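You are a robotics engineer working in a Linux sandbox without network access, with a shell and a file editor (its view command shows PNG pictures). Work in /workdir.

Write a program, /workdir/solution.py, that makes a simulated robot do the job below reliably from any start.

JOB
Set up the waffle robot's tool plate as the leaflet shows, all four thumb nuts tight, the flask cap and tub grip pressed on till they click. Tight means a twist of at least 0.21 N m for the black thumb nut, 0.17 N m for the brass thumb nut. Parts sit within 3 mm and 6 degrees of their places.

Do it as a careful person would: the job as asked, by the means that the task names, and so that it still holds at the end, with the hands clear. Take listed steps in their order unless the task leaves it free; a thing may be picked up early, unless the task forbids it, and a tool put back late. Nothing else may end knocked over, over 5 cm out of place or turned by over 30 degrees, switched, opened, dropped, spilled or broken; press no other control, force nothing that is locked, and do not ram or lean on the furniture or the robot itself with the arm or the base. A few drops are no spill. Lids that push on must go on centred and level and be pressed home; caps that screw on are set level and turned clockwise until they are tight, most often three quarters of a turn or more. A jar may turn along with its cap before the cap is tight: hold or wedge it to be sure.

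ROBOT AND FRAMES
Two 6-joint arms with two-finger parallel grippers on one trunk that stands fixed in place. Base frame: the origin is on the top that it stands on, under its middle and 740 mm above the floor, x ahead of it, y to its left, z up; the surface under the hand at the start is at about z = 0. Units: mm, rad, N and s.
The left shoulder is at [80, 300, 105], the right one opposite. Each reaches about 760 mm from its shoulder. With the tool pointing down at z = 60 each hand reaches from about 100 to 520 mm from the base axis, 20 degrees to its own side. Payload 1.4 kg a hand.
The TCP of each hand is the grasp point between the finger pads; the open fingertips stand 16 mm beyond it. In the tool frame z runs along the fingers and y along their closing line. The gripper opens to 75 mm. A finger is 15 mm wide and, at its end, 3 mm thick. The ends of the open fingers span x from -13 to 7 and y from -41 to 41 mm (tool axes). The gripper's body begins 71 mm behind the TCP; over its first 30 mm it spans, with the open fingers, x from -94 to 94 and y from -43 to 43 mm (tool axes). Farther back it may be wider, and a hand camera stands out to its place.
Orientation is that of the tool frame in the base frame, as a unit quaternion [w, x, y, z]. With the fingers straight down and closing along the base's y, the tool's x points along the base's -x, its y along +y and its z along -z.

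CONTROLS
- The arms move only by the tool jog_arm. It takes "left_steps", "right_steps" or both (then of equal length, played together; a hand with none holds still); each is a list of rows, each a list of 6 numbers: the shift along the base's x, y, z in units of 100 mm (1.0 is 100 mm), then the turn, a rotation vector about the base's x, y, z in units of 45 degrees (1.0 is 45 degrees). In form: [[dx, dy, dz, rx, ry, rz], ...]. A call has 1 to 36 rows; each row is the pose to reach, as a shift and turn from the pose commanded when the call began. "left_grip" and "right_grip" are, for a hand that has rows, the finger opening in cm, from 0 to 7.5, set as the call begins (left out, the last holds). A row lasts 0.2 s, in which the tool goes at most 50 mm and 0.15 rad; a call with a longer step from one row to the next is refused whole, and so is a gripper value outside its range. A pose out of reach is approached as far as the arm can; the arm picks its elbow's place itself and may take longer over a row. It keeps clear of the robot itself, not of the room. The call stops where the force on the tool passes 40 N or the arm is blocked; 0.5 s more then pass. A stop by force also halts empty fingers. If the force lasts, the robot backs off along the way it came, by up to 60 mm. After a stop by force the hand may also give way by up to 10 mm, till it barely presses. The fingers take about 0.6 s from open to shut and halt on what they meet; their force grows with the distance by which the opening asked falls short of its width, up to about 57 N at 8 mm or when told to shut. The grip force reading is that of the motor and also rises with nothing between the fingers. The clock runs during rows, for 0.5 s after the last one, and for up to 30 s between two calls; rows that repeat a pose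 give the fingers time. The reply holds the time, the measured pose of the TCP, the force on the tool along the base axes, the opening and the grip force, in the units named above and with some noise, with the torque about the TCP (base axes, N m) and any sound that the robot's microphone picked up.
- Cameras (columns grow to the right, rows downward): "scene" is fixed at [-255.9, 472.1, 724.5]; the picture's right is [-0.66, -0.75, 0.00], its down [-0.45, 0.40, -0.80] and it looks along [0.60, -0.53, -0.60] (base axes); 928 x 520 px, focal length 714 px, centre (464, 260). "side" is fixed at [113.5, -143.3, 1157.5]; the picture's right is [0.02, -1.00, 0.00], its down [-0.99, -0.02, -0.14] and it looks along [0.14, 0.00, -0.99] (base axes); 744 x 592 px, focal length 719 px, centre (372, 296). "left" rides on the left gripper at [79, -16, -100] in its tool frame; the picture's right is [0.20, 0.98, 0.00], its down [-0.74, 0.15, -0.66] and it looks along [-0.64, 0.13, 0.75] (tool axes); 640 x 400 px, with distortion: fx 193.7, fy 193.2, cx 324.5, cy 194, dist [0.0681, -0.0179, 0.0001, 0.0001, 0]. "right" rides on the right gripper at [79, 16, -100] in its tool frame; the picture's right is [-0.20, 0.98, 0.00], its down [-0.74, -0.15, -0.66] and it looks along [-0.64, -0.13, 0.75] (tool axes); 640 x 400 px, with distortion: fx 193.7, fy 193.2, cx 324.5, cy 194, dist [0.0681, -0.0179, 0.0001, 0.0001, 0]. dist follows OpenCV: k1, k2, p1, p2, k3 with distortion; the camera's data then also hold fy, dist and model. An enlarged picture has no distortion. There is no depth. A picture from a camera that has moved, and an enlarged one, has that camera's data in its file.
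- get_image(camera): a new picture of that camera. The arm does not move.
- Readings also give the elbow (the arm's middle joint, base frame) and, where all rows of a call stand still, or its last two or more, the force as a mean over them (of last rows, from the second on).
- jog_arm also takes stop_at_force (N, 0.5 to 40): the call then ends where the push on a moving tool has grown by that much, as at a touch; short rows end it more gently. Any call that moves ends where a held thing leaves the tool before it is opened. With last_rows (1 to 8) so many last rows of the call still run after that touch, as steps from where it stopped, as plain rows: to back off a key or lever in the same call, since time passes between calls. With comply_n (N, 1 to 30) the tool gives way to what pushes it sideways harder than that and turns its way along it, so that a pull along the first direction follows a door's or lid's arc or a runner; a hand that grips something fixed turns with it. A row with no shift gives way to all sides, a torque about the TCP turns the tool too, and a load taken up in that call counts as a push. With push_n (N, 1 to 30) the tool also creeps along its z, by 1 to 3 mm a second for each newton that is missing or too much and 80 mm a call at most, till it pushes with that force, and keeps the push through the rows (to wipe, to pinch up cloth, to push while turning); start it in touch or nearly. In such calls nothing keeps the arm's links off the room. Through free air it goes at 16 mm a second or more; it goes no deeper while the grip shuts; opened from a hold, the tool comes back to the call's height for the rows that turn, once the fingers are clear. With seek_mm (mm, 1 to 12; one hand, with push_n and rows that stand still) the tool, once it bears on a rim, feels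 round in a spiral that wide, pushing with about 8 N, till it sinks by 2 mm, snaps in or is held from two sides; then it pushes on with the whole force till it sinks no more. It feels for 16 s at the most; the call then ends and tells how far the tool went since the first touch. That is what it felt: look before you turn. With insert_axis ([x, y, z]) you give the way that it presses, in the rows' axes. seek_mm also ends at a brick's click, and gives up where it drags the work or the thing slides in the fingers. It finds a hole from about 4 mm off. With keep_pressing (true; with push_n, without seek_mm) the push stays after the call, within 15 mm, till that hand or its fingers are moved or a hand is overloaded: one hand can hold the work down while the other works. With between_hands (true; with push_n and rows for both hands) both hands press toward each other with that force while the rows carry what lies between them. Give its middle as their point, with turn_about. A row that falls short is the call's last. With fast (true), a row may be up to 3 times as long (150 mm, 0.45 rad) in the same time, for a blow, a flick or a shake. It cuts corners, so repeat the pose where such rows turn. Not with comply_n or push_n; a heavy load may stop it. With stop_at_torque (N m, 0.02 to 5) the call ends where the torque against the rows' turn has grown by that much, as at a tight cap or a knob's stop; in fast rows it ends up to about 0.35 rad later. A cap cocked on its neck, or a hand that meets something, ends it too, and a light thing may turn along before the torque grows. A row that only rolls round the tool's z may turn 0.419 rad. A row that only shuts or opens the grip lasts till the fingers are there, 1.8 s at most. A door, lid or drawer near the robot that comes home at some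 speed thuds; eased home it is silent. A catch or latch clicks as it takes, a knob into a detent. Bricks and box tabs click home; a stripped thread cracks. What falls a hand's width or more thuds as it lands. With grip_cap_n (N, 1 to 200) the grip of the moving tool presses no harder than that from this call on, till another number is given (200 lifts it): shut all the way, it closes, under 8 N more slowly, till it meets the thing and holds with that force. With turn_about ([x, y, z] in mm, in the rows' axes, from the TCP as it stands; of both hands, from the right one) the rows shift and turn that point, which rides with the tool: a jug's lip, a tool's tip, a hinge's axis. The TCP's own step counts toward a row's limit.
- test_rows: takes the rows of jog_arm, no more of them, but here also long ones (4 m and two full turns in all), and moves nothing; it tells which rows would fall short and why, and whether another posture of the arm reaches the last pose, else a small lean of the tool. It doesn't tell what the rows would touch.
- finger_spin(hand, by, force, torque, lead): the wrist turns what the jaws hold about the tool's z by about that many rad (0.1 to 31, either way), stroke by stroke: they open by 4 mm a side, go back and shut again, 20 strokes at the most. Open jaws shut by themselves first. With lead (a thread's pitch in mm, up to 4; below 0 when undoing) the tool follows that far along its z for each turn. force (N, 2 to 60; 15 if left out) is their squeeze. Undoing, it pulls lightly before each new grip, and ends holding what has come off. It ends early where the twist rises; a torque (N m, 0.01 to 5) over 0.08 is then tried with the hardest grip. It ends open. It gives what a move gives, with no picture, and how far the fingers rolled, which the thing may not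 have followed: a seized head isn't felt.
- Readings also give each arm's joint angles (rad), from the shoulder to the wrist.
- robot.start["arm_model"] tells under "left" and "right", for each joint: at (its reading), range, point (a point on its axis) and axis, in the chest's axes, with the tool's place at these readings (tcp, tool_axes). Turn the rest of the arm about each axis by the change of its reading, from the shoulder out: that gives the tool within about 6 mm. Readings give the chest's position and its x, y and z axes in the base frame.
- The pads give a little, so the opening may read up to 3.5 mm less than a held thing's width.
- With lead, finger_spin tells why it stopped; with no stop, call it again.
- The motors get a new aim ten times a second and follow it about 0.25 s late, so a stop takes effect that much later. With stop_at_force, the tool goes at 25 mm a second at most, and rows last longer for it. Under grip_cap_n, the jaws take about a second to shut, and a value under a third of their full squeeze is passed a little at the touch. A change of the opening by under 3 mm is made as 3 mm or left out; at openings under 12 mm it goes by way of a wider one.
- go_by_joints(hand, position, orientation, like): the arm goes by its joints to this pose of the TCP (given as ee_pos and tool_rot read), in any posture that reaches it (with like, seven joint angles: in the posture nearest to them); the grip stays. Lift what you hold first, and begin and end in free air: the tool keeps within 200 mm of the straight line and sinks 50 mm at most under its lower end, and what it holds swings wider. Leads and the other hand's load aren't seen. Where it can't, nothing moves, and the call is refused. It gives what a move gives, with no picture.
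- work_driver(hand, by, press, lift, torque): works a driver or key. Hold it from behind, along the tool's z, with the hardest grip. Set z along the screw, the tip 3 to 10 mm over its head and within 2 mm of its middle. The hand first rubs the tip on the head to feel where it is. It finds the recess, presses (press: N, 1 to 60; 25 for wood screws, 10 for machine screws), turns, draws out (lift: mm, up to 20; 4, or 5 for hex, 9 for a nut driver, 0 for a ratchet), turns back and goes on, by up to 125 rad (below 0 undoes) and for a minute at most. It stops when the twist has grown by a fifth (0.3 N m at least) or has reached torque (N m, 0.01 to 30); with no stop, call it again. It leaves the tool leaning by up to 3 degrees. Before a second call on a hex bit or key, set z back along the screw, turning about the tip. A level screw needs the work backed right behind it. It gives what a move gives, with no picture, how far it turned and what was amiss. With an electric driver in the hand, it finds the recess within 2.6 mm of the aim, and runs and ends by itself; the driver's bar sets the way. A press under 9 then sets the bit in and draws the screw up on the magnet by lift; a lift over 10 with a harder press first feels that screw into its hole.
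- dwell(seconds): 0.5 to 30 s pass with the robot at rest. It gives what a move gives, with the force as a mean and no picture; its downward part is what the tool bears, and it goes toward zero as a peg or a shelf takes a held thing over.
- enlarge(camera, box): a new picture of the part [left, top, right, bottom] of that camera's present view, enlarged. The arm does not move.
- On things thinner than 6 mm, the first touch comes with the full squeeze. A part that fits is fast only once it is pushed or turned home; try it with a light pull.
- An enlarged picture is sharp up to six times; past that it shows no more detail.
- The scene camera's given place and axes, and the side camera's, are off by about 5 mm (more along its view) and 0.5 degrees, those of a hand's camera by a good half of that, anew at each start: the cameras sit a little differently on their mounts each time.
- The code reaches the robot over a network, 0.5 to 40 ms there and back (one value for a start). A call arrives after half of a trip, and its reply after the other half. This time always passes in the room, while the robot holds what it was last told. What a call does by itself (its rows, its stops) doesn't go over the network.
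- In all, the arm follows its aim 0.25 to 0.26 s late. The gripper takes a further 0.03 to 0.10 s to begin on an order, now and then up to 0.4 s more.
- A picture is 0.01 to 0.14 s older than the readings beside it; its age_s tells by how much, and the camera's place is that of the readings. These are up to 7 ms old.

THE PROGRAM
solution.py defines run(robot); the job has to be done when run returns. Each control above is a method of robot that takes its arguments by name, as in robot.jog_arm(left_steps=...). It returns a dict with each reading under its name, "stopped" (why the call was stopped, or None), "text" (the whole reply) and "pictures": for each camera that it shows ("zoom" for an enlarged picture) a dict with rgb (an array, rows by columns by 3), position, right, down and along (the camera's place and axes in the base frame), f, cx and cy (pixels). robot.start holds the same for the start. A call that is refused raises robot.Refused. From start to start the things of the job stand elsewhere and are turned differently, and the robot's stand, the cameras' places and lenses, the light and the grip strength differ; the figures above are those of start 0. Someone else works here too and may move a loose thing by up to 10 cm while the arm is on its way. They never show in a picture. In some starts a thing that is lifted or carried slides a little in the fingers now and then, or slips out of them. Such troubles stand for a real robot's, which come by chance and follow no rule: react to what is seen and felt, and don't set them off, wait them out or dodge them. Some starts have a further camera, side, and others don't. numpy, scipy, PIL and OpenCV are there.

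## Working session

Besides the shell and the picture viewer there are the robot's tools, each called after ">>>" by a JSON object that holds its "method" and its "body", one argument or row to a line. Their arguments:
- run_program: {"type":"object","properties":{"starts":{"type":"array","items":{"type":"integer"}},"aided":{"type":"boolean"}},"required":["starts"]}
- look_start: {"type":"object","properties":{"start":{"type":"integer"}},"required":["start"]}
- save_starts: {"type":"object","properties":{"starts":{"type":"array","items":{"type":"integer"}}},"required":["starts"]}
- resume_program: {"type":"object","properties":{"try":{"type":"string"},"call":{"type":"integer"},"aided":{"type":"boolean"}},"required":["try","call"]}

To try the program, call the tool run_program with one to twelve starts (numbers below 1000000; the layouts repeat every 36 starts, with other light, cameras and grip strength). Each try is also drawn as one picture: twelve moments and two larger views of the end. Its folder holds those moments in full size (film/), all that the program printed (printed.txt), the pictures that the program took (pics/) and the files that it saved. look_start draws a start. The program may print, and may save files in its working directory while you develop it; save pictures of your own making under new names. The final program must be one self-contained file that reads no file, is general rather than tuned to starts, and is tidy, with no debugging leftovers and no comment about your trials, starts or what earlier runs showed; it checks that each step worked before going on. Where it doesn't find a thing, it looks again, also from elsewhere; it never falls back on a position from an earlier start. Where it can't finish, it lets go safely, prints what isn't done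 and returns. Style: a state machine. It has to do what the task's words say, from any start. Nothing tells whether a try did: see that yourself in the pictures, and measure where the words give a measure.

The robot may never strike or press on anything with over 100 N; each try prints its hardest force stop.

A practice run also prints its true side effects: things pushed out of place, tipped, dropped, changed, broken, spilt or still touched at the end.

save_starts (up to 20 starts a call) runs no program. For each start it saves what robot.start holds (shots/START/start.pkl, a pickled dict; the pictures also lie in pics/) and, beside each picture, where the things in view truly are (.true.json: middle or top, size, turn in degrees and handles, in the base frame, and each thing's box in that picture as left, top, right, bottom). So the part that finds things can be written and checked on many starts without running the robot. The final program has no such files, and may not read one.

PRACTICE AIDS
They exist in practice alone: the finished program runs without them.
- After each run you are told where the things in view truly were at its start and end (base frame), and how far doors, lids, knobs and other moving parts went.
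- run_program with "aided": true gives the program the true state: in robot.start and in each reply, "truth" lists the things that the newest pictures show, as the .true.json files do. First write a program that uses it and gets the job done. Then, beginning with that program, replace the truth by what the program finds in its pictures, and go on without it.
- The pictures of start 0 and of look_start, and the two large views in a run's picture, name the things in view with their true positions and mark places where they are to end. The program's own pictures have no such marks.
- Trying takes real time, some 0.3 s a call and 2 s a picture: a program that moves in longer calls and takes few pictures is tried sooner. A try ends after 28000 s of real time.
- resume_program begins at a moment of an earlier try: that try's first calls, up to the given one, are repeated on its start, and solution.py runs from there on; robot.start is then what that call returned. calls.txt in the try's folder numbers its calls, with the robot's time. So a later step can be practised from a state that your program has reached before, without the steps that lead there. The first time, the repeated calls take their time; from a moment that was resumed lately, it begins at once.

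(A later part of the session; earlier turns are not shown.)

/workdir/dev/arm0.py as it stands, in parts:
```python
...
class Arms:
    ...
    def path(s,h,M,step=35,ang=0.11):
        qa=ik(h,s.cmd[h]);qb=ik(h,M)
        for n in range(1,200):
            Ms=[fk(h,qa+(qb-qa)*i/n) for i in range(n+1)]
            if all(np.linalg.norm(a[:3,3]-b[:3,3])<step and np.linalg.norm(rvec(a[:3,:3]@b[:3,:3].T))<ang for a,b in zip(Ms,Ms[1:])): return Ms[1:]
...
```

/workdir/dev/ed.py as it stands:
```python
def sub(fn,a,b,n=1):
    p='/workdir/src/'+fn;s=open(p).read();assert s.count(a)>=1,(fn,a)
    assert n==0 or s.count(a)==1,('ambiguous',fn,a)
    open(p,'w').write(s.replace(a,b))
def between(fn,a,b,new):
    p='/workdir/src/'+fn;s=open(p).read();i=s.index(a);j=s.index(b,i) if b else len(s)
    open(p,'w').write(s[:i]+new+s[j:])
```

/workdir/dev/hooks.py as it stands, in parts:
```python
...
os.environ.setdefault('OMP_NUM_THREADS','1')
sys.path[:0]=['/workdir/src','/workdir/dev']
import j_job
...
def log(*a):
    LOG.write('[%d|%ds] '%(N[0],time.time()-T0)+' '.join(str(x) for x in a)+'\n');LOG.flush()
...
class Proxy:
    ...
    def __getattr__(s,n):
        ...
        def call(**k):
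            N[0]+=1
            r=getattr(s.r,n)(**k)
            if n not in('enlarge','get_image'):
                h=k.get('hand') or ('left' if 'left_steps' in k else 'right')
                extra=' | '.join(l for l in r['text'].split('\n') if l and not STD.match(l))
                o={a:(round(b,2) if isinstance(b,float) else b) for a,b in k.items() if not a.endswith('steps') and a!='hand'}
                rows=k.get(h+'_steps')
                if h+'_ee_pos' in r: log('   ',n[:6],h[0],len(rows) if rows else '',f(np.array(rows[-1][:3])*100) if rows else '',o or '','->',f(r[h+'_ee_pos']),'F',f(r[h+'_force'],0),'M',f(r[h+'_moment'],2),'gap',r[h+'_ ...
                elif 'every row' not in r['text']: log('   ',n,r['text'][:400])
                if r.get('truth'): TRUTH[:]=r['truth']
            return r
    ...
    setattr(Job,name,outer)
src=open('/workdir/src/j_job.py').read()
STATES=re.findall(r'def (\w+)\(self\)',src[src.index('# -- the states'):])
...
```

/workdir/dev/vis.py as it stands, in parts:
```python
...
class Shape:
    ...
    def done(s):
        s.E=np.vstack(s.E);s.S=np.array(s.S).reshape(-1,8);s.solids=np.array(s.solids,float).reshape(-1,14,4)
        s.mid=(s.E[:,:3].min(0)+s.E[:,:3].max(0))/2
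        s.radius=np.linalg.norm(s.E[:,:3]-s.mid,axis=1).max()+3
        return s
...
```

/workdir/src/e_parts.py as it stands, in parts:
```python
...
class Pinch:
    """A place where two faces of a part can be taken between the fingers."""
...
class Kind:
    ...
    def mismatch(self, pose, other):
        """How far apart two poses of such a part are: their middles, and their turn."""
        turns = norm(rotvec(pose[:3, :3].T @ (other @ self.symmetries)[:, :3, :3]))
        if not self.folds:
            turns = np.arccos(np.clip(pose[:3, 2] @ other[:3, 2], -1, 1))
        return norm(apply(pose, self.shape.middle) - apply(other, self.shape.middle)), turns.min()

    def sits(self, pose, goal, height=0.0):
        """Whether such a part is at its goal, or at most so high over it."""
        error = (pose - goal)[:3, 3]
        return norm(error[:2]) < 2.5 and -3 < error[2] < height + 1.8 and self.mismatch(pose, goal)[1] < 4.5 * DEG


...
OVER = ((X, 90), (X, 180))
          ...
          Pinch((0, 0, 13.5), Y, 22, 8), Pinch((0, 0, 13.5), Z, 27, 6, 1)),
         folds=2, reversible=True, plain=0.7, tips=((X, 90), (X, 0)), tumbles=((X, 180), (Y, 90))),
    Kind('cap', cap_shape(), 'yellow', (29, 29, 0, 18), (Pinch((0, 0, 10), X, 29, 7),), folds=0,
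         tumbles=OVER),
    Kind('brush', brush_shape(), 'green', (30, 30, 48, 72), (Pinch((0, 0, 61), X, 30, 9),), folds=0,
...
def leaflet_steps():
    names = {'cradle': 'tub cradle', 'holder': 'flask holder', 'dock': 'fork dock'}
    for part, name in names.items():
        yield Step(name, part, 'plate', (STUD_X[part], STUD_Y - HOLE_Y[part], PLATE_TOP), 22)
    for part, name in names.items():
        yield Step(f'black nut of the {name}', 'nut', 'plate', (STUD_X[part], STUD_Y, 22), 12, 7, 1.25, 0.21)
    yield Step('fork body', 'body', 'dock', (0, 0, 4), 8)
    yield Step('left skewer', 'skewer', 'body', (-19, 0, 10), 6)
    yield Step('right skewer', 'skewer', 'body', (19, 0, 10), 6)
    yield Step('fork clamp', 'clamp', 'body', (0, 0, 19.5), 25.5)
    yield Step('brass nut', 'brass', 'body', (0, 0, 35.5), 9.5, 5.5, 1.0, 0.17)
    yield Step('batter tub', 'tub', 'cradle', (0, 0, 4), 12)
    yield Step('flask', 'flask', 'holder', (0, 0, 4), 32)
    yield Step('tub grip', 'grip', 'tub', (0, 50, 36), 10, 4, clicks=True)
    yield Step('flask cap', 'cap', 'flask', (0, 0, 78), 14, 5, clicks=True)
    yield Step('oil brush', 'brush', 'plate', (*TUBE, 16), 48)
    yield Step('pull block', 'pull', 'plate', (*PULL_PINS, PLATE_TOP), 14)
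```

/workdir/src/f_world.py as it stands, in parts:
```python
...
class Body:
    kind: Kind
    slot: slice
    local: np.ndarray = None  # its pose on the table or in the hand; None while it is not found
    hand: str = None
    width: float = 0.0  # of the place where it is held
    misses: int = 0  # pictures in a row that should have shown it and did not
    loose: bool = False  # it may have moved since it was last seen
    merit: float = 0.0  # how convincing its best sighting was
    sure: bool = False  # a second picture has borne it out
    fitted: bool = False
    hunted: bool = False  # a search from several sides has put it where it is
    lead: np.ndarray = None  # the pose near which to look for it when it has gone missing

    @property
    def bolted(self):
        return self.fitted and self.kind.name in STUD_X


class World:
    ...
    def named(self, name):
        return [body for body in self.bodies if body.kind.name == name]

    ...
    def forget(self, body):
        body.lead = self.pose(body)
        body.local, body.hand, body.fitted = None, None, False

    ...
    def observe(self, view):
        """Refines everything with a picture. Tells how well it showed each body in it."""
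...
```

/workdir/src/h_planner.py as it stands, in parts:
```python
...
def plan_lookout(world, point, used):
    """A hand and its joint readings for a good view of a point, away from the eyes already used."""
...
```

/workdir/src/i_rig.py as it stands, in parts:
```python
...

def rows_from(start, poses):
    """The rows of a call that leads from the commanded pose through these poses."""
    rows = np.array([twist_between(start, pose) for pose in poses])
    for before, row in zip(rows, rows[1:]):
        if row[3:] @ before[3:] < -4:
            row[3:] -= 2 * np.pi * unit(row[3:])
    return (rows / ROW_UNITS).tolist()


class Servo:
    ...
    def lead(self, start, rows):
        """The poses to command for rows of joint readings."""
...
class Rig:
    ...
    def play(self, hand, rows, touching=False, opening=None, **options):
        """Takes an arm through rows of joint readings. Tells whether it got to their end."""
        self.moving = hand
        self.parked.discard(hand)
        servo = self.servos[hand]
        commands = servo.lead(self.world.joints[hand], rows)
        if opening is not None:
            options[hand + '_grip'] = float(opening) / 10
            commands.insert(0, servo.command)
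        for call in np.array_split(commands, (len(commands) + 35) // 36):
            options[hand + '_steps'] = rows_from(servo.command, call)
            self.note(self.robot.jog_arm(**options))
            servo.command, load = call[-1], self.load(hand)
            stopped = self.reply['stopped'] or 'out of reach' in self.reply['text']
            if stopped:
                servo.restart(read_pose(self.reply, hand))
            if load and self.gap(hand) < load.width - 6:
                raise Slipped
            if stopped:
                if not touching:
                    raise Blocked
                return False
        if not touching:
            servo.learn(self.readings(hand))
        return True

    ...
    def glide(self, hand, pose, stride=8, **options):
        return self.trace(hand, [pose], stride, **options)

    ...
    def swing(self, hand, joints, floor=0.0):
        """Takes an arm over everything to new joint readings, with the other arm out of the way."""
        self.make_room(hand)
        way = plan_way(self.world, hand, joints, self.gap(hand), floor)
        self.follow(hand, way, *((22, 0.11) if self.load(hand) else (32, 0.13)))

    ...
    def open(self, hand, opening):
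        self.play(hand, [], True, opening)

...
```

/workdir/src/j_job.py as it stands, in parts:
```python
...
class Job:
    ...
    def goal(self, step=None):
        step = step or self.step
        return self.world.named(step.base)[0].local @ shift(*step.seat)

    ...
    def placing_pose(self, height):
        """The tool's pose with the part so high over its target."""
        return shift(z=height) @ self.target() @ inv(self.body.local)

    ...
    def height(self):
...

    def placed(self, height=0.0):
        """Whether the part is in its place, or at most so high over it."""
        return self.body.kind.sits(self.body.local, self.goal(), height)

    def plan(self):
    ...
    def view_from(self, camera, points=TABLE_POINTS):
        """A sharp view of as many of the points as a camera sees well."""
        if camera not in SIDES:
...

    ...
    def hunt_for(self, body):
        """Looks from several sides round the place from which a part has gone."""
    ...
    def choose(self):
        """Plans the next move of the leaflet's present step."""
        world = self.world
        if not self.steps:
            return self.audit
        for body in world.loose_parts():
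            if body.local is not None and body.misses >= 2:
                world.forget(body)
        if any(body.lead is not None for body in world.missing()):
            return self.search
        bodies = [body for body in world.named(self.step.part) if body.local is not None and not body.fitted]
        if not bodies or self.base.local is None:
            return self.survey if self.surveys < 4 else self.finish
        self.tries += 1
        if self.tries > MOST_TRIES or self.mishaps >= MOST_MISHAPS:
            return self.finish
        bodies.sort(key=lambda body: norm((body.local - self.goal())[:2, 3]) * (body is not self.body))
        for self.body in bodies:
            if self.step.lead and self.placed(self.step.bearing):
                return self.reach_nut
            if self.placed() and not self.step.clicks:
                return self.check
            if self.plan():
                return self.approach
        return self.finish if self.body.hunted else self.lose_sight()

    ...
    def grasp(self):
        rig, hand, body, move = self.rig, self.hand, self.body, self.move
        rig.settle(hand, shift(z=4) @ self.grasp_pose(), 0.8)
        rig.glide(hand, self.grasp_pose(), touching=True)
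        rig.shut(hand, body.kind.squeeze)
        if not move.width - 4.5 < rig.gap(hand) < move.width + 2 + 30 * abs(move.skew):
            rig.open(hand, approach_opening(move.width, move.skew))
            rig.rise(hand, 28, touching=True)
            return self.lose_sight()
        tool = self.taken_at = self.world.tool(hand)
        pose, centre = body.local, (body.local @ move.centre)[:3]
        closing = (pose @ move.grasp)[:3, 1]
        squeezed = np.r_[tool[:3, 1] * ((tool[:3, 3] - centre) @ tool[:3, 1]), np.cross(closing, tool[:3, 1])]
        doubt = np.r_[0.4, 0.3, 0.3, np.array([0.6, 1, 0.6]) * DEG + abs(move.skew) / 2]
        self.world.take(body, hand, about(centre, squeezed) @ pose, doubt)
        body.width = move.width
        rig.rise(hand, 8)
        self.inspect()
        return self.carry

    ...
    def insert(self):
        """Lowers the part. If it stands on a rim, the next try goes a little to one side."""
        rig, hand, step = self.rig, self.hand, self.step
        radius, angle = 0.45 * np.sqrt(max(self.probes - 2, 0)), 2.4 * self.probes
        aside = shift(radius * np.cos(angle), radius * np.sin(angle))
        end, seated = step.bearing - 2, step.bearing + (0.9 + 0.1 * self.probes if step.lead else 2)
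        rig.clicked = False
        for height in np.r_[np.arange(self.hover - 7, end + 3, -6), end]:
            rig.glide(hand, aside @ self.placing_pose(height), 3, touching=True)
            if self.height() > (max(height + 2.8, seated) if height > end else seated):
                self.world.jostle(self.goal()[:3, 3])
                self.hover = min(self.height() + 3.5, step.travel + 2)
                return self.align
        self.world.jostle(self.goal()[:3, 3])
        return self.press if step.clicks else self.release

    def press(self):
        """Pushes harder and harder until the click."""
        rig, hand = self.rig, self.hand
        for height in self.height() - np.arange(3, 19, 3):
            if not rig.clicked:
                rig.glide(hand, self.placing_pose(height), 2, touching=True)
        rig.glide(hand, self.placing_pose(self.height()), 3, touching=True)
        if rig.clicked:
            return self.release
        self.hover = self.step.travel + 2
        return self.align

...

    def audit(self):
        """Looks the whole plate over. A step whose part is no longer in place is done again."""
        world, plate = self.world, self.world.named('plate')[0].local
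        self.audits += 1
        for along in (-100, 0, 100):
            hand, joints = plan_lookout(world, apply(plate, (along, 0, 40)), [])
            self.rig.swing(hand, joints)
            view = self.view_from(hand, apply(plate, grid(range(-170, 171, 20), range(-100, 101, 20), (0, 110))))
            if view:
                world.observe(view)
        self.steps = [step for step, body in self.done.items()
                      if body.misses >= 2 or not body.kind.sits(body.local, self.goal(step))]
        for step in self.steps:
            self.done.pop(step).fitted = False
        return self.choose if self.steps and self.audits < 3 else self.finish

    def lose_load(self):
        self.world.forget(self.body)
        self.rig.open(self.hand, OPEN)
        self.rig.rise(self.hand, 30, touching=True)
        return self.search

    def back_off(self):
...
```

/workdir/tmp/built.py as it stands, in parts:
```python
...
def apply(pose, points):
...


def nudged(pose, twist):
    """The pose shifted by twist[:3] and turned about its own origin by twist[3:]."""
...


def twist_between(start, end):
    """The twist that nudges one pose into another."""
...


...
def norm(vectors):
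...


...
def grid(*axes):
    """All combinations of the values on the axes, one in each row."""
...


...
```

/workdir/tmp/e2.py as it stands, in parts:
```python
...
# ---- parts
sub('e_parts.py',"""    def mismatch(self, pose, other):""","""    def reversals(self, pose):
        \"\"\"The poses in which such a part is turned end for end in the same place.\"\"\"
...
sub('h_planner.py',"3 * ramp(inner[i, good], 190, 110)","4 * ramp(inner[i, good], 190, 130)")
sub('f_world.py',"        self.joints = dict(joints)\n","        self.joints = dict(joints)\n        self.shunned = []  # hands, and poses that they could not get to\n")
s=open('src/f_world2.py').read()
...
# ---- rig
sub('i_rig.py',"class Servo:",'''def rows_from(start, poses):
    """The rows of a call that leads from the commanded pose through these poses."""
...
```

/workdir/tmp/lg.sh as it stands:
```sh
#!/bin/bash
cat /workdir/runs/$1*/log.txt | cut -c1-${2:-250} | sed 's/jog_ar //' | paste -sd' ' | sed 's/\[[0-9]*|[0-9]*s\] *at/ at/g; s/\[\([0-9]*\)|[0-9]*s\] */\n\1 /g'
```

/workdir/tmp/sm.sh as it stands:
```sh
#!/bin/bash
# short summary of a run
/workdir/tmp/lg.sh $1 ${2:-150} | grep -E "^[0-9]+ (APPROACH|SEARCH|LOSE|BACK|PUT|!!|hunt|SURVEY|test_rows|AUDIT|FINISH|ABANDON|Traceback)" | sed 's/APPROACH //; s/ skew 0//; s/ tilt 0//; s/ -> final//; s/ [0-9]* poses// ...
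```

```bash
cd /workdir; cp -r src tmp/src_032; cat > tmp/e1.py <<'EOF'
import sys; sys.path.insert(0,'/workdir/dev')
from ed import *
sub('e_parts.py',"(0, 0, 78), 14, 5, clicks=True)","(0, 0, 79.5), 12.5, 3.5, clicks=True)")
sub('e_parts.py',"folds=2, reversible=True, plain=0.7, tips=((X, 90), (X, 0)), tumbles=((X, 180), (Y, 90))),",
 "folds=2, reversible=True, plain=0.7, play=1, tips=((X, 90), (X, 0)), tumbles=((X, 180), (Y, 90))),")
sub('e_parts.py',"""(Pinch((0, 0, 10), X, 29, 7),), folds=0,
         tumbles=OVER),""","""(Pinch((0, 0, 10), X, 29, 7),), folds=0,
         play=1.3, tumbles=OVER),""")
sub('f_world.py',"""    fitted: bool = False
""","""    fitted: bool = False
    clicked: bool = False  # it was heard to snap home
""")
sub('i_rig.py','''def rows_from(start, poses):''','''def spaced(start, poses, fast):
    """The poses, with more between any two that lie too far apart for one row."""
    result = []
    for before, pose in zip([start, *poses], poses):
        twist = twist_between(before, pose)
        count = int(max(norm(twist[:3]) / 48, norm(twist[3:]) / 0.145) / (3 if fast else 1)) + 1
        result += [nudged(before, twist * (i + 1) / count) for i in range(count)]
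    return result


def rows_from(start, poses):''')
sub('i_rig.py','''        commands = servo.lead(self.world.joints[hand], rows)
''','''        commands = spaced(servo.command, servo.lead(self.world.joints[hand], rows), options.get('fast'))
''')
sub('j_job.py','''        """Whether the part is in its place, or at most so high over it."""
        return self.body.kind.sits(self.body.local, self.goal(), height)
''','''        """Whether the part is in its place, or at most so high over it. A click outweighs the sight."""
        body = self.body
        if body.clicked:
            return self.near_seat(body, self.step)
        return body.kind.sits(body.local, self.goal(), height + min(0.25 * (self.tries - 1), 1))

    def near_seat(self, body, step):
        if body.local is None or self.world.named(step.base)[0].local is None:
            return False
        return body.kind.mismatch(body.local, self.goal(step))[0] < 10
''')
sub('j_job.py',"            if self.placed() and not self.step.clicks:","            if self.placed() and self.body.clicked == self.step.clicks:")
sub('j_job.py',"        body.width = move.width\n","        body.width, body.clicked = move.width, False\n")
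sub('j_job.py','''            rig.glide(hand, aside @ self.placing_pose(height), 3, touching=True)
            if self.height()''','''            rig.glide(hand, aside @ self.placing_pose(height), 3, touching=True)
            if step.clicks and rig.clicked:
                break
            if self.height()''')
sub('j_job.py','''        if rig.clicked:
            return self.release
''','''        if rig.clicked:
            self.body.clicked = True
            return self.release
''')
between('j_job.py','''    def audit(self):''','''    def lose_load''','''    def audit(self):
        """Looks the whole plate over. A step whose part has left its place is done again."""
        world, plate = self.world, self.world.named('plate')[0].local
        self.audits += 1
        for along in (-100, 0, 100):
            hand, joints = plan_lookout(world, apply(plate, (along, 0, 40)), [])
            self.rig.swing(hand, joints)
            view = self.view_from(hand, apply(plate, grid(range(-170, 171, 20), range(-100, 101, 20), (0, 110))))
            if view:
                world.observe(view)
        for body in self.done.values():
            if body.misses >= 3:
                world.forget(body)
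                self.hunt_for(body)
        for step, body in list(self.done.items()):
            body.fitted = self.near_seat(body, step)
            if not body.fitted:
                self.steps.append(step)
                del self.done[step]
        return self.choose if self.steps and self.audits < 3 else self.finish

''')
EOF
python3 tmp/e1.py; python3 - <<'EOF'
p='/workdir/dev/hooks.py';s=open(p).read()
s=s.replace("            r=getattr(s.r,n)(**k)\n","            try: r=getattr(s.r,n)(**k)\n            except s.Refused as e: log('!! REFUSED',n,str(e)[:300]);raise\n")
open(p,'w').write(s)
EOF
echo '{"keep":0}' > dev/cfg.json; cat solution.py; cd src; python3 -c "import j_job"; nproc; free -g; grep -c SEARCH ../runs/02[5-8]*/log.txt
```

```text
import sys
sys.path.insert(0,'/workdir/dev')
from hooks import run
2
               total        used        free      shared  buff/cache   available
Mem:               3           0           3           0           0           3
Swap:              0           0           0
../runs/025_start0/log.txt:0
../runs/025_start3/log.txt:2
../runs/025_start5/log.txt:1
../runs/025_start6/log.txt:0
../runs/026_start1/log.txt:13
../runs/026_start2/log.txt:1
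../runs/026_start4/log.txt:12
../runs/026_start7/log.txt:0
../runs/026_start8/log.txt:0
../runs/026_start9/log.txt:0
../runs/027_start1/log.txt:1
../runs/028_start10/log.txt:0
../runs/028_start11/log.txt:0
../runs/028_start12/log.txt:0
../runs/028_start13/log.txt:3
../runs/028_start14/log.txt:8
../runs/028_start15/log.txt:1
```

>>> {"method": "run_program", "body": {
  "starts": [16,17,18,19,49,50,37]
}}

```text
start 16: the program ran to its end; ended at 1173 s after 808 calls; force stops 0; side effects: none; picture: runs/033_start16/film.png
truly, at the start (base frame, mm): fork dock middle [295.0, 101.0, 6.0], turned 67.0 degrees; flask holder middle [453.0, 124.0, 18.0], turned -108.0 degrees; tub cradle middle [342.0, -372.0, 8.0], turned -103.0 degrees; fork body middle [568.0, 173.0, 23.0], turned -164.0 degrees; fork skewer middle [330.0, 256.0, 6.0], turned -19.0 degrees; fork skewer middle [127.0, 178.0, 6.0], turned -46.0 degrees; fork clamp middle [162.0, 20.0, 8.0], turned 105.0 degrees; small flask middle [433.0, -542.0, 46.0], turned -59.0 degrees; small batter tub middle [293.0, -582.0, 23.0], turned 133.0 degrees; corded pull block middle [528.0, -359.0, 16.0], turned -21.0 degrees; oil brush middle [557.0, -430.0, 36.0], turned -137.0 degrees; black thumb nut middle [517.0, -246.0, 8.0], turned -95.0 degrees; black thumb nut middle [76.0, 42.0, 8.0], turned -53.0 degrees; black thumb nut middle [504.0, -31.0, 8.0], turned -103.0 degrees; brass thumb nut middle [430.0, -121.0, 8.0], turned 129.0 degrees; flask cap middle [443.0, -289.0, 9.0], turned 108.0 degrees
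truly, at the end (base frame, mm): fork dock middle [276.0, -25.0, 18.0], turned -90.0 degrees; flask holder middle [278.0, -115.0, 30.0], turned -89.0 degrees; tub cradle middle [315.0, -200.0, 20.0], turned -90.0 degrees; fork body middle [304.0, -25.0, 38.0], turned 91.0 degrees; fork skewer middle [348.0, -6.0, 32.0], turned -90.0 degrees; fork skewer middle [348.0, -44.0, 32.0], turned -90.0 degrees; fork clamp middle [304.0, -25.0, 43.0], turned 89.0 degrees; small flask middle [306.0, -115.0, 62.0], turned 17.0 degrees; small batter tub middle [343.0, -201.0, 39.0], turned -90.0 degrees; corded pull block middle [260.0, -280.0, 28.0], turned 91.0 degrees; oil brush middle [360.0, -281.0, 52.0], turned -122.0 degrees; black thumb nut middle [237.0, -200.0, 30.0], turned 151.0 degrees; black thumb nut middle [237.0, -115.0, 30.0], turned 69.0 degrees; black thumb nut middle [237.0, -25.0, 30.0], turned -113.0 degrees; brass thumb nut middle [304.0, -25.0, 59.0], turned -114.0 degrees; flask cap middle [306.0, -115.0, 105.0], turned -11.0 degrees
The plate is set up.
real 1683 cpu 183 MB 455

start 17: the program ran to its end; ended at 1178 s after 790 calls; force stops 0; side effects: none; picture: runs/033_start17/film.png
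truly, at the start (base frame, mm): fork dock middle [168.0, -33.0, 6.0], turned -60.0 degrees; flask holder middle [441.0, -28.0, 18.0], turned -76.0 degrees; tub cradle middle [184.0, -464.0, 8.0], turned -128.0 degrees; fork body middle [219.0, 134.0, 23.0], turned -13.0 degrees; fork skewer middle [319.0, 68.0, 6.0], turned -87.0 degrees; fork skewer middle [508.0, 91.0, 6.0], turned -101.0 degrees; fork clamp middle [291.0, 205.0, 8.0], turned -99.0 degrees; small flask middle [378.0, -612.0, 46.0], turned 19.0 degrees; small batter tub middle [253.0, -647.0, 23.0], turned -137.0 degrees; corded pull block middle [516.0, -652.0, 16.0], turned 138.0 degrees; oil brush middle [389.0, -441.0, 36.0], turned 115.0 degrees; black thumb nut middle [459.0, -162.0, 8.0], turned -140.0 degrees; black thumb nut middle [164.0, -174.0, 8.0], turned -19.0 degrees; black thumb nut middle [168.0, -313.0, 8.0], turned -115.0 degrees; brass thumb nut middle [548.0, 6.0, 8.0], turned -9.0 degrees; flask cap middle [453.0, -511.0, 9.0], turned -174.0 degrees
truly, at the end (base frame, mm): fork dock middle [276.0, -125.0, 18.0], turned -90.0 degrees; flask holder middle [278.0, -215.0, 30.0], turned -90.0 degrees; tub cradle middle [314.0, -300.0, 20.0], turned -90.0 degrees; fork body middle [304.0, -125.0, 38.0], turned -89.0 degrees; fork skewer middle [348.0, -106.0, 32.0], turned -90.0 degrees; fork skewer middle [348.0, -144.0, 32.0], turned -90.0 degrees; fork clamp middle [304.0, -125.0, 43.0], turned -92.0 degrees; small flask middle [307.0, -216.0, 62.0], turned 108.0 degrees; small batter tub middle [342.0, -299.0, 39.0], turned -90.0 degrees; corded pull block middle [260.0, -380.0, 28.0], turned 90.0 degrees; oil brush middle [360.0, -380.0, 52.0], turned -81.0 degrees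; black thumb nut middle [237.0, -125.0, 30.0], turned -105.0 degrees; black thumb nut middle [237.0, -215.0, 30.0], turned 19.0 degrees; black thumb nut middle [237.0, -300.0, 30.0], turned -145.0 degrees; brass thumb nut middle [304.0, -125.0, 59.0], turned -107.0 degrees; flask cap middle [307.0, -216.0, 105.0], turned -115.0 degrees
The plate is set up.
real 1675 cpu 183 MB 363

start 18: the program ran to its end; ended at 1182 s after 817 calls; force stops 0; side effects: none; picture: runs/033_start18/film.png
truly, at the start (base frame, mm): fork dock middle [205.0, 194.0, 6.0], turned -106.0 degrees; flask holder middle [545.0, 223.0, 18.0], turned -84.0 degrees; tub cradle middle [324.0, -294.0, 8.0], turned -100.0 degrees; fork body middle [102.0, 50.0, 23.0], turned 157.0 degrees; fork skewer middle [393.0, 319.0, 6.0], turned 138.0 degrees; fork skewer middle [198.0, 330.0, 6.0], turned 22.0 degrees; fork clamp middle [480.0, 429.0, 8.0], turned -172.0 degrees; small flask middle [480.0, -494.0, 46.0], turned -22.0 degrees; small batter tub middle [276.0, -458.0, 23.0], turned 48.0 degrees; corded pull block middle [464.0, -407.0, 16.0], turned -22.0 degrees; oil brush middle [192.0, -221.0, 36.0], turned -25.0 degrees; black thumb nut middle [329.0, 168.0, 8.0], turned 86.0 degrees; black thumb nut middle [493.0, -33.0, 8.0], turned 52.0 degrees; black thumb nut middle [149.0, -75.0, 8.0], turned -117.0 degrees; brass thumb nut middle [502.0, -181.0, 8.0], turned -178.0 degrees; flask cap middle [470.0, 55.0, 9.0], turned -27.0 degrees
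truly, at the end (base frame, mm): fork dock middle [276.0, 75.0, 18.0], turned -90.0 degrees; flask holder middle [278.0, -15.0, 30.0], turned -90.0 degrees; tub cradle middle [314.0, -100.0, 20.0], turned -90.0 degrees; fork body middle [304.0, 75.0, 38.0], turned 91.0 degrees; fork skewer middle [348.0, 56.0, 32.0], turned -90.0 degrees; fork skewer middle [348.0, 94.0, 32.0], turned -90.0 degrees; fork clamp middle [304.0, 75.0, 43.0], turned -91.0 degrees; small flask middle [307.0, -15.0, 62.0], turned 53.0 degrees; small batter tub middle [341.0, -99.0, 39.0], turned -90.0 degrees; corded pull block middle [260.0, -180.0, 28.0], turned 91.0 degrees; oil brush middle [360.0, -180.0, 52.0], turned 35.0 degrees; black thumb nut middle [237.0, -15.0, 30.0], turned 18.0 degrees; black thumb nut middle [237.0, 75.0, 30.0], turned 71.0 degrees; black thumb nut middle [237.0, -100.0, 30.0], turned -160.0 degrees; brass thumb nut middle [304.0, 75.0, 59.0], turned 167.0 degrees; flask cap middle [307.0, -15.0, 105.0], turned 93.0 degrees
The plate is set up.
real 1708 cpu 171 MB 397

start 19: the program ran to its end; ended at 757 s after 481 calls; force stops 0; side effects: none; picture: runs/033_start19/film.png
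truly, at the start (base frame, mm): fork dock middle [259.0, 473.0, 6.0], turned 70.0 degrees; flask holder middle [478.0, 517.0, 18.0], turned -157.0 degrees; tub cradle middle [190.0, 43.0, 8.0], turned 79.0 degrees; fork body middle [372.0, 638.0, 23.0], turned 64.0 degrees; fork skewer middle [240.0, 681.0, 6.0], turned -76.0 degrees; fork skewer middle [385.0, 742.0, 6.0], turned -61.0 degrees; fork clamp middle [49.0, 495.0, 8.0], turned -143.0 degrees; small flask middle [619.0, -69.0, 46.0], turned 131.0 degrees; small batter tub middle [320.0, -178.0, 23.0], turned -36.0 degrees; corded pull block middle [441.0, 37.0, 16.0], turned 4.0 degrees; oil brush middle [430.0, 137.0, 36.0], turned 137.0 degrees; black thumb nut middle [430.0, 403.0, 8.0], turned 168.0 degrees; black thumb nut middle [521.0, 158.0, 8.0], turned 172.0 degrees; black thumb nut middle [502.0, 323.0, 8.0], turned -106.0 degrees; brass thumb nut middle [137.0, 319.0, 8.0], turned -2.0 degrees; flask cap middle [492.0, 243.0, 9.0], turned -94.0 degrees
truly, at the end (base frame, mm): fork dock middle [276.0, 375.0, 18.0], turned -90.0 degrees; flask holder middle [279.0, 285.0, 30.0], turned -90.0 degrees; tub cradle middle [315.0, 200.0, 20.0], turned -90.0 degrees; fork body middle [304.0, 375.0, 38.0], turned -90.0 degrees; fork skewer middle [348.0, 394.0, 32.0], turned -90.0 degrees; fork skewer middle [348.0, 356.0, 32.0], turned -90.0 degrees; fork clamp middle [304.0, 375.0, 43.0], turned 90.0 degrees; small flask middle [619.0, -69.0, 46.0], turned 131.0 degrees; small batter tub middle [320.0, -178.0, 23.0], turned -36.0 degrees; corded pull block middle [441.0, 37.0, 16.0], turned 4.0 degrees; oil brush middle [430.0, 137.0, 36.0], turned 137.0 degrees; black thumb nut middle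 [237.0, 200.0, 30.0], turned 139.0 degrees; black thumb nut middle [237.0, 375.0, 30.0], turned 73.0 degrees; black thumb nut middle [237.0, 285.0, 30.0], turned -24.0 degrees; brass thumb nut middle [137.0, 319.0, 8.0], turned -2.0 degrees; flask cap middle [492.0, 243.0, 9.0], turned -94.0 degrees
Not done: brass nut, batter tub, flask, tub grip, flask cap, oil brush, pull block
real 1068 cpu 123 MB 361

start 49: the program ran to its end; ended at 1152 s after 783 calls; force stops 0; side effects: none; picture: runs/033_start49/film.png
truly, at the start (base frame, mm): fork dock middle [278.0, 405.0, 6.0], turned -169.0 degrees; flask holder middle [408.0, 368.0, 18.0], turned -83.0 degrees; tub cradle middle [161.0, -65.0, 8.0], turned -98.0 degrees; fork body middle [335.0, 613.0, 23.0], turned -113.0 degrees; fork skewer middle [452.0, 505.0, 6.0], turned -126.0 degrees; fork skewer middle [315.0, 539.0, 6.0], turned -85.0 degrees; fork clamp middle [142.0, 505.0, 8.0], turned 128.0 degrees; small flask middle [274.0, -308.0, 46.0], turned -77.0 degrees; small batter tub middle [200.0, -205.0, 23.0], turned -56.0 degrees; corded pull block middle [510.0, -251.0, 16.0], turned 2.0 degrees; oil brush middle [313.0, -69.0, 36.0], turned 108.0 degrees; black thumb nut middle [159.0, 271.0, 8.0], turned -43.0 degrees; black thumb nut middle [437.0, 66.0, 8.0], turned -151.0 degrees; black thumb nut middle [445.0, 203.0, 8.0], turned -113.0 degrees; brass thumb nut middle [434.0, 126.0, 8.0], turned -107.0 degrees; flask cap middle [436.0, -25.0, 9.0], turned -11.0 degrees
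truly, at the end (base frame, mm): fork dock middle [276.0, 275.0, 18.0], turned -90.0 degrees; flask holder middle [278.0, 185.0, 30.0], turned -90.0 degrees; tub cradle middle [314.0, 100.0, 20.0], turned -90.0 degrees; fork body middle [304.0, 275.0, 38.0], turned 91.0 degrees; fork skewer middle [347.0, 255.0, 32.0], turned -91.0 degrees; fork skewer middle [348.0, 293.0, 32.0], turned -91.0 degrees; fork clamp middle [303.0, 275.0, 43.0], turned -93.0 degrees; small flask middle [306.0, 185.0, 62.0], turned 73.0 degrees; small batter tub middle [341.0, 99.0, 39.0], turned -91.0 degrees; corded pull block middle [260.0, 20.0, 28.0], turned -90.0 degrees; oil brush middle [360.0, 20.0, 52.0], turned 119.0 degrees; black thumb nut middle [237.0, 100.0, 30.0], turned -147.0 degrees; black thumb nut middle [237.0, 275.0, 30.0], turned 136.0 degrees; black thumb nut middle [237.0, 185.0, 30.0], turned 104.0 degrees; brass thumb nut middle [304.0, 275.0, 59.0], turned 115.0 degrees; flask cap middle [306.0, 185.0, 105.0], turned 33.0 degrees
The plate is set up.
real 1669 cpu 164 MB 355

start 50: the program ran to its end; ended at 261 s after 171 calls; force stops 0; side effects: none; picture: runs/033_start50/film.png
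truly, at the start (base frame, mm): fork dock middle [277.0, 218.0, 6.0], turned -70.0 degrees; flask holder middle [428.0, 209.0, 18.0], turned -76.0 degrees; tub cradle middle [262.0, -278.0, 8.0], turned -92.0 degrees; fork body middle [213.0, 338.0, 23.0], turned 24.0 degrees; fork skewer middle [490.0, -46.0, 6.0], turned -147.0 degrees; fork skewer middle [566.0, 287.0, 6.0], turned -116.0 degrees; fork clamp middle [136.0, 140.0, 8.0], turned 26.0 degrees; small flask middle [437.0, -170.0, 46.0], turned -60.0 degrees; small batter tub middle [357.0, -500.0, 23.0], turned 104.0 degrees; corded pull block middle [416.0, -340.0, 16.0], turned -141.0 degrees; oil brush middle [577.0, -340.0, 36.0], turned 80.0 degrees; black thumb nut middle [441.0, 132.0, 8.0], turned -178.0 degrees; black thumb nut middle [198.0, 69.0, 8.0], turned -176.0 degrees; black thumb nut middle [443.0, 77.0, 8.0], turned 84.0 degrees; brass thumb nut middle [192.0, -126.0, 8.0], turned 84.0 degrees; flask cap middle [89.0, -92.0, 9.0], turned 40.0 degrees
truly, at the end (base frame, mm): fork dock middle [193.0, 228.0, 6.0], turned -65.0 degrees; flask holder middle [279.0, -15.0, 30.0], turned -90.0 degrees; tub cradle middle [314.0, -100.0, 20.0], turned -90.0 degrees; fork body middle [213.0, 338.0, 23.0], turned 24.0 degrees; fork skewer middle [490.0, -46.0, 6.0], turned -147.0 degrees; fork skewer middle [566.0, 287.0, 6.0], turned -116.0 degrees; fork clamp middle [136.0, 140.0, 8.0], turned 26.0 degrees; small flask middle [437.0, -170.0, 46.0], turned -60.0 degrees; small batter tub middle [357.0, -500.0, 23.0], turned 104.0 degrees; corded pull block middle [416.0, -340.0, 16.0], turned -141.0 degrees; oil brush middle [577.0, -340.0, 36.0], turned 80.0 degrees; black thumb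 nut middle [441.0, 132.0, 8.0], turned -178.0 degrees; black thumb nut middle [198.0, 69.0, 8.0], turned -176.0 degrees; black thumb nut middle [443.0, 77.0, 8.0], turned 84.0 degrees; brass thumb nut middle [192.0, -126.0, 8.0], turned 84.0 degrees; flask cap middle [89.0, -92.0, 9.0], turned 40.0 degrees
Not done: fork dock, black nut of the tub cradle, black nut of the flask holder, black nut of the fork dock, fork body, left skewer, right skewer, fork clamp, brass nut, batter tub, flask, tub grip, flask cap, oil brush, pull block
real 438 cpu 115 MB 456

start 37: the program ran to its end; ended at 1345 s after 924 calls; force stops 0; side effects: none; picture: runs/033_start37/film.png
truly, at the start (base frame, mm): fork dock middle [332.0, 377.0, 6.0], turned -80.0 degrees; flask holder middle [268.0, 626.0, 18.0], turned -165.0 degrees; tub cradle middle [170.0, -101.0, 8.0], turned 100.0 degrees; fork body middle [117.0, 131.0, 23.0], turned 12.0 degrees; fork skewer middle [414.0, 515.0, 6.0], turned 143.0 degrees; fork skewer middle [183.0, 412.0, 6.0], turned -171.0 degrees; fork clamp middle [469.0, 330.0, 8.0], turned 134.0 degrees; small flask middle [388.0, -140.0, 46.0], turned 65.0 degrees; small batter tub middle [327.0, -298.0, 23.0], turned 3.0 degrees; corded pull block middle [199.0, -233.0, 16.0], turned 53.0 degrees; oil brush middle [318.0, -53.0, 36.0], turned -138.0 degrees; black thumb nut middle [435.0, 219.0, 8.0], turned 15.0 degrees; black thumb nut middle [404.0, -64.0, 8.0], turned -154.0 degrees; black thumb nut middle [564.0, -76.0, 8.0], turned 136.0 degrees; brass thumb nut middle [318.0, -128.0, 8.0], turned 63.0 degrees; flask cap middle [461.0, 114.0, 9.0], turned 127.0 degrees
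truly, at the end (base frame, mm): fork dock middle [276.0, 275.0, 18.0], turned -90.0 degrees; flask holder middle [278.0, 185.0, 30.0], turned -90.0 degrees; tub cradle middle [315.0, 101.0, 20.0], turned -90.0 degrees; fork body middle [304.0, 275.0, 38.0], turned 91.0 degrees; fork skewer middle [347.0, 256.0, 32.0], turned -90.0 degrees; fork skewer middle [348.0, 294.0, 32.0], turned -91.0 degrees; fork clamp middle [304.0, 275.0, 43.0], turned 88.0 degrees; small flask middle [306.0, 185.0, 62.0], turned 111.0 degrees; small batter tub middle [342.0, 101.0, 39.0], turned -90.0 degrees; corded pull block middle [260.0, 20.0, 28.0], turned -90.0 degrees; oil brush middle [360.0, 20.0, 52.0], turned 102.0 degrees; black thumb nut middle [237.0, 100.0, 30.0], turned 1.0 degrees; black thumb nut middle [237.0, 185.0, 30.0], turned 90.0 degrees; black thumb nut middle [237.0, 275.0, 30.0], turned 173.0 degrees; brass thumb nut middle [304.0, 275.0, 59.0], turned -138.0 degrees; flask cap middle [306.0, 185.0, 105.0], turned 113.0 degrees
The plate is set up.
real 1875 cpu 197 MB 486
```

```bash
cd /workdir; tmp/lg.sh 033_start19 200 | tail -22; echo; tmp/sm.sh 033_start50; tmp/lg.sh 033_start50 200 | tail -60
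```

```text
461 l 3 [0.1 0.1 -6.0]  -> [305.7 373.8 70.7] F [-2 -1 -0] M [-0.01 0.09 0.04] gap 35.1 55.0   t709  at [-0.4 0.7 1.2] 
462 l 3 [0.1 -0.4 -6.0]  -> [305.8 373.1 63.7] F [1 -1 -0] M [-0.05 0.09 0.02] gap 35.1 54.7   t710  at [-0.3 -0.0 0.2] 
463 l 3 [0.0 -0.0 -6.0]  -> [306.2 372.7 58.3] F [-0 -0 0] M [-0.04 0.04 0.01] gap 35.1 54.7   t711  at [0.0 -0.4 0.8] 
464 l 2 [-0.0 0.2 -4.5]  -> [306.1 372.9 54.3] F [1 -1 3] M [-0.16 0.01 0.02] gap 35.1 54.9   t712  at [-0.1 -0.2 1.3] 
464 RELEASE [-0.1 -0.2 -0.7][-0.0 0.0 -0.2] 
465 l 1 [0.0 0.0 0.0] {'left_grip': 4.1} -> [305.9 372.6 53.8] F [-0 -0 2] M [-0.05 0.05 -0.04] gap 41.1 0.1   t714 
466 l 4 [-1.2 -0.7 30.8]  -> [306.7 372.2 82.9] F [-1 1 -2] M [-0.04 -0.03 -0.02] gap 41.1 0.0   t715  at [1.0 -0.4 1.0] 
467 view 128 left dock 0.82 body 0.84 nut 0.77 skewer 0.96 skewer 1.00 plate 0.70 holder 0.98 clamp 0.96 
467 CHECK [-0.4 0.8 -0.2] 0.3 
467 CHOOSE brass nut try 0 missing [] 
467 SEARCH  
468 l 26 [-109.9 163.4 221.5]  -> [195.3 536.9 306.3] F [0 -2 -4] M [0.07 0.00 0.01] gap 41.1 0.1   t723  at [-2.2 -1.3 2.4] 
469 r 34 [-49.4 726.9 -122.6]  -> [149.4 188.2 180.3] F [0 6 3] M [-0.04 -0.01 -0.07] gap 35.1 0.1   t731  at [3.0 -1.6 -3.3] 
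474 view 129 right holder 0.92 cradle 0.94 plate 0.91 dock 0.49 clamp 0.93 nut 0.93 nut 0.89 nut 0.68 body 0.75 skewer 0.93 skewer 0.43 
474 hunt brass 20 poses -> [133.2 317.6 -0.1][0 0 -0] 0.89 39 False 5s 
475 r 17 [-2.4 34.8 48.3]  -> [147.1 223.0 230.1] F [-3 -7 -4] M [0.02 -0.09 -0.08] gap 35.1 0.0   t741  at [1.1 -0.5 2.0] 
480 view 130 right plate 0.88 holder 0.81 dock 0.56 clamp 0.92 cradle 0.74 nut 0.76 nut 0.85 body 0.75 skewer 0.64 
480 hunt brass 35 poses -> [133.2 317.4 0.2][0 0 12] 0.91 75 True 7s 
480 CHOOSE brass nut try 1 missing [] 
480 FINISH cradle [0.2 0.3 -0.3] 0.2 holder [0.2 0.1 -0.2] 0.1 dock [-0.0 0.2 -0.5] 0.3 nut [-0.1 -0.3 0.1] 0.6 nut [0.0 -0.2 0.2] 0.5 nut [0.1 -0.1 0.1] 0.8 body [0.1 -0.5 0.4] 0.3 skewer [-0 
481 r 32 [53.5 -761.1 74.0]  -> [201.8 -538.7 306.1] F [2 -1 4] M [-0.02 0.00 0.04] gap 35.1 0.0   t757  at [4.3 -0.5 2.2] 
481 REPORT 

0 SURVEY  
87 cradle right w58 at [289 -281 0] 
115 holder left w58 at [457 213 -0] 
144 dock left w30 at [304 226 0] 
149 SEARCH  
156 hunt dock -> [219.6 240.0 -2.0][-0 -0 -65] 0.93 186 False 15s 
162 hunt dock -> [219.6 239.6 -1.6][-0 -0 -65] 0.92 448 True 22s 
165 dock left w30 at [220 239 -0] 
170 FINISH cradle [-0.2 0.3 -0.5] 0.6 holder [0.2 -0.3 -0.4] 0.2 
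121 l 2 [-0.8 -0.0 -27.4]  -> [450.2 214.7 36.4] F [2 0 1] M [-0.02 0.04 0.00] gap 72.0 0.1   t158  at [-0.3 -0.0 -1.3] 
122 view 22 left holder 0.96 nut 0.91 plate 1.00 
122 GRASP  
123 l 1 [0.1 -0.1 -5.4]  -> [450.1 215.0 31.5] F [-0 0 2] M [0.02 0.03 0.00] gap 72.0 0.0   t159  at [-0.3 0.4 0.3] 
124 l 1 [0.1 -0.2 -4.1]  -> [449.9 214.7 26.3] F [6 -1 1] M [-0.03 0.05 0.04] gap 72.0 0.0   t160  at [-0.5 0.1 -0.9] 
125 l 1 [0.0 0.0 0.0] {'grip_cap_n': 200.0, 'left_grip': 0.0} -> [449.1 215.0 25.9] F [-5 0 -1] M [-0.03 0.01 -0.01] gap 57.3 57.9   t161 
126 l 1 [-0.7 0.4 8.5]  -> [449.5 214.9 31.4] F [-2 0 -3] M [-0.03 -0.03 0.05] gap 57.3 57.2   t162  at [0.3 -0.1 -2.5] 
127 view 23 left nut 0.91 plate 1.00 holder 0.94 
127 held err [150.0 230.2 -6.7][-0.1 0.1 13.6] slide [-0.7 -0.1 -1.7][0.1 0.0 -0.1] 
127 CARRY  
128 l 18 [-145.1 -224.3 38.8]  -> [304.2 -7.9 72.7] F [3 -4 1] M [0.03 0.08 -0.03] gap 57.3 58.5   t167  at [0.1 0.8 0.3] 
129 view 24 left cradle 0.99 plate 0.88 dock 0.96 skewer 0.85 flask 0.89 nut 0.86 holder 0.94 
129 held err [0.4 1.0 33.0][0.1 0.0 -0.3] slide [-0.7 0.0 -1.9][-0.0 0.0 -0.2] 
129 ALIGN  
130 l 2 [-0.5 -0.9 -9.0]  -> [304.5 -8.2 62.9] F [5 -5 0] M [0.03 0.01 -0.04] gap 57.3 58.0   t169  at [0.7 0.7 -0.7] 
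131 view 25 left cradle 0.99 plate 0.83 dock 0.98 skewer 0.78 nut 0.85 flask 0.91 holder 0.92 
131 held err [0.7 0.7 23.4][0.0 -0.1 -0.1] slide [-0.7 0.0 -1.9][-0.1 0.0 -0.2] 
132 l 1 [-0.6 -0.4 1.3]  -> [304.0 -8.4 62.9] F [1 -0 -2] M [-0.01 0.00 -0.02] gap 57.3 58.0   t171  at [0.2 0.6 -0.4] 
133 view 26 left cradle 0.99 plate 0.84 dock 0.98 skewer 0.79 nut 0.88 flask 0.87 holder 0.92 
133 held err [0.5 0.7 23.2][0.1 -0.0 0.0] slide [-0.6 0.1 -1.9][-0.1 0.1 -0.2] 
134 l 1 [-0.3 -0.6 0.7]  -> [303.6 -9.4 63.1] F [-2 4 -2] M [-0.02 -0.02 -0.02] gap 57.3 58.2   t172  at [0.0 -0.1 -0.5] 
135 view 27 left cradle 0.99 plate 0.84 dock 0.97 skewer 0.78 nut 0.87 flask 0.92 holder 0.92 
135 held err [0.8 0.2 23.5][0.0 -0.1 0.1] slide [-0.6 0.1 -1.9][-0.1 0.1 -0.2] 
135 INSERT [0.8 0.2 23.5][0.0 -0.1 0.1] 
136 l 3 [-0.3 -0.5 -8.5]  -> [303.6 -9.9 57.2] F [-0 0 1] M [0.05 0.00 0.02] gap 57.3 57.9   t174  at [0.4 -0.1 0.3] 
137 l 3 [-0.1 0.1 -6.4]  -> [303.4 -9.9 51.8] F [0 1 1] M [0.03 0.03 -0.01] gap 57.3 57.8   t175  at [0.2 -0.1 0.9] 
138 l 3 [0.0 -0.1 -5.6]  -> [303.2 -9.7 46.7] F [-0 -1 1] M [0.06 0.03 0.03] gap 57.3 57.5   t176  at [0.1 0.1 1.8] 
139 l 3 [-0.1 0.0 -7.5]  -> [302.9 -10.1 38.9] F [-1 1 3] M [-0.05 -0.16 -0.05] gap 57.3 58.2   t178  at [-0.2 -0.2 1.0] 
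139 RELEASE [-0.3 -0.1 -1.1][0.3 0.2 0.2] 
140 l 1 [0.0 0.0 0.0] {'left_grip': 6.3} -> [302.7 -9.7 37.3] F [-1 2 -1] M [0.06 -0.03 -0.01] gap 63.2 0.1   t178 
141 l 4 [-0.1 0.6 30.0]  -> [303.6 -11.2 64.7] F [0 0 -3] M [0.02 -0.07 -0.02] gap 63.2 0.0   t180  at [0.7 -1.6 -0.6] 
142 view 28 left cradle 0.98 plate 0.74 nut 0.85 holder 0.97 
142 CHECK [0.1 -0.3 -0.4] 0.2 
142 CHOOSE fork dock try 0 missing [] 
144 APPROACH dock left w30 tilt 0 skew 0 at [304 226 0] -> final 
145 l 14 [-52.4 221.9 55.4]  -> [251.0 211.0 122.5] F [4 -1 1] M [0.04 -0.02 0.05] gap 63.2 0.0   t185  at [-0.2 -0.2 0.5] 
146 l 1 [0.0 0.0 0.0] {'left_grip': 4.4} -> [250.5 211.4 122.3] F [2 -2 0] M [0.02 0.02 0.00] gap 44.3 0.1   t186 
147 view 29 left body 0.94 plate 0.95 nut 0.95 nut 0.95 dock 0.92 
148 l 6 [1.0 -0.1 -75.7]  -> [251.1 211.1 47.9] F [-1 0 2] M [0.01 0.06 -0.04] gap 44.3 0.0   t188  at [0.5 -0.6 0.2] 
149 view 30 left dock 0.12 plate 1.00 
149 SEARCH  
150 l 19 [-54.9 325.6 258.4]  -> [196.3 538.6 305.3] F [1 2 2] M [-0.08 0.04 -0.03] gap 44.3 0.1   t194  at [-1.2 0.4 1.4] 
151 r 29 [6.6 628.8 -137.9]  -> [204.7 90.3 167.1] F [-1 -5 -4] M [-0.05 -0.03 -0.06] gap 63.2 0.1   t201  at [1.6 -2.9 0.5] 
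156 view 31 right plate 0.78 holder 0.96 clamp 0.86 nut 0.88 nut 0.87 body 0.93 nut 0.91 
156 hunt dock 30 poses -> [219.6 240.0 -2.0][-0 -0 -65] 0.93 186 False 15s 
157 r 17 [-1.2 53.7 35.0]  -> [204.1 144.9 202.7] F [-6 -7 -4] M [0.01 -0.05 0.01] gap 63.2 0.1   t220  at [1.3 1.1 1.7] 
162 view 32 right body 0.90 plate 0.63 clamp 0.99 skewer 0.79 nut 0.91 
162 hunt dock 58 poses -> [219.6 239.6 -1.6][-0 -0 -65] 0.92 448 True 22s 
162 CHOOSE fork dock try 1 missing [] 
163 r 28 [-4.7 -682.8 99.4]  -> [198.5 -538.0 300.3] F [3 -2 4] M [0.07 0.03 -0.05] gap 63.2 0.0   t247  at [1.0 0.2 -3.6] 
165 APPROACH dock left w30 tilt 0 skew 0 at [220 239 -0] -> final 
166 l 17 [-28.1 -318.3 -183.9]  -> [168.8 217.3 122.4] F [2 0 2] M [-0.01 0.00 -0.03] gap 44.3 0.1   t252  at [-0.3 -2.6 -0.2] 
167 l 1 [0.0 0.0 0.0] {'left_grip': 4.4} -> [168.6 217.3 122.3] F [2 0 1] M [-0.04 0.01 0.00] gap 44.3 0.2   t253 
168 view 33 left plate 0.96 body 0.95 clamp 1.00 nut 0.90 nut 0.68 dock 0.92 
169 l 6 [-0.8 2.5 -74.5]  -> [167.4 220.0 46.4] F [-0 -0 2] M [-0.01 0.04 0.03] gap 44.3 0.0   t255  at [-0.8 0.7 -1.8] 
170 view 34 left dock 0.84 body 0.91 clamp 0.94 
170 CHOOSE fork dock try 2 missing [] 
170 FINISH cradle [-0.2 0.3 -0.5] 0.6 holder [0.2 -0.3 -0.4] 0.2 
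171 l 19 [26.4 315.6 258.7]  -> [195.1 537.4 306.1] F [-2 -1 -4] M [0.03 -0.06 -0.04] gap 44.3 0.1   t261  at [-2.4 -0.8 2.2] 
171 REPORT 
```

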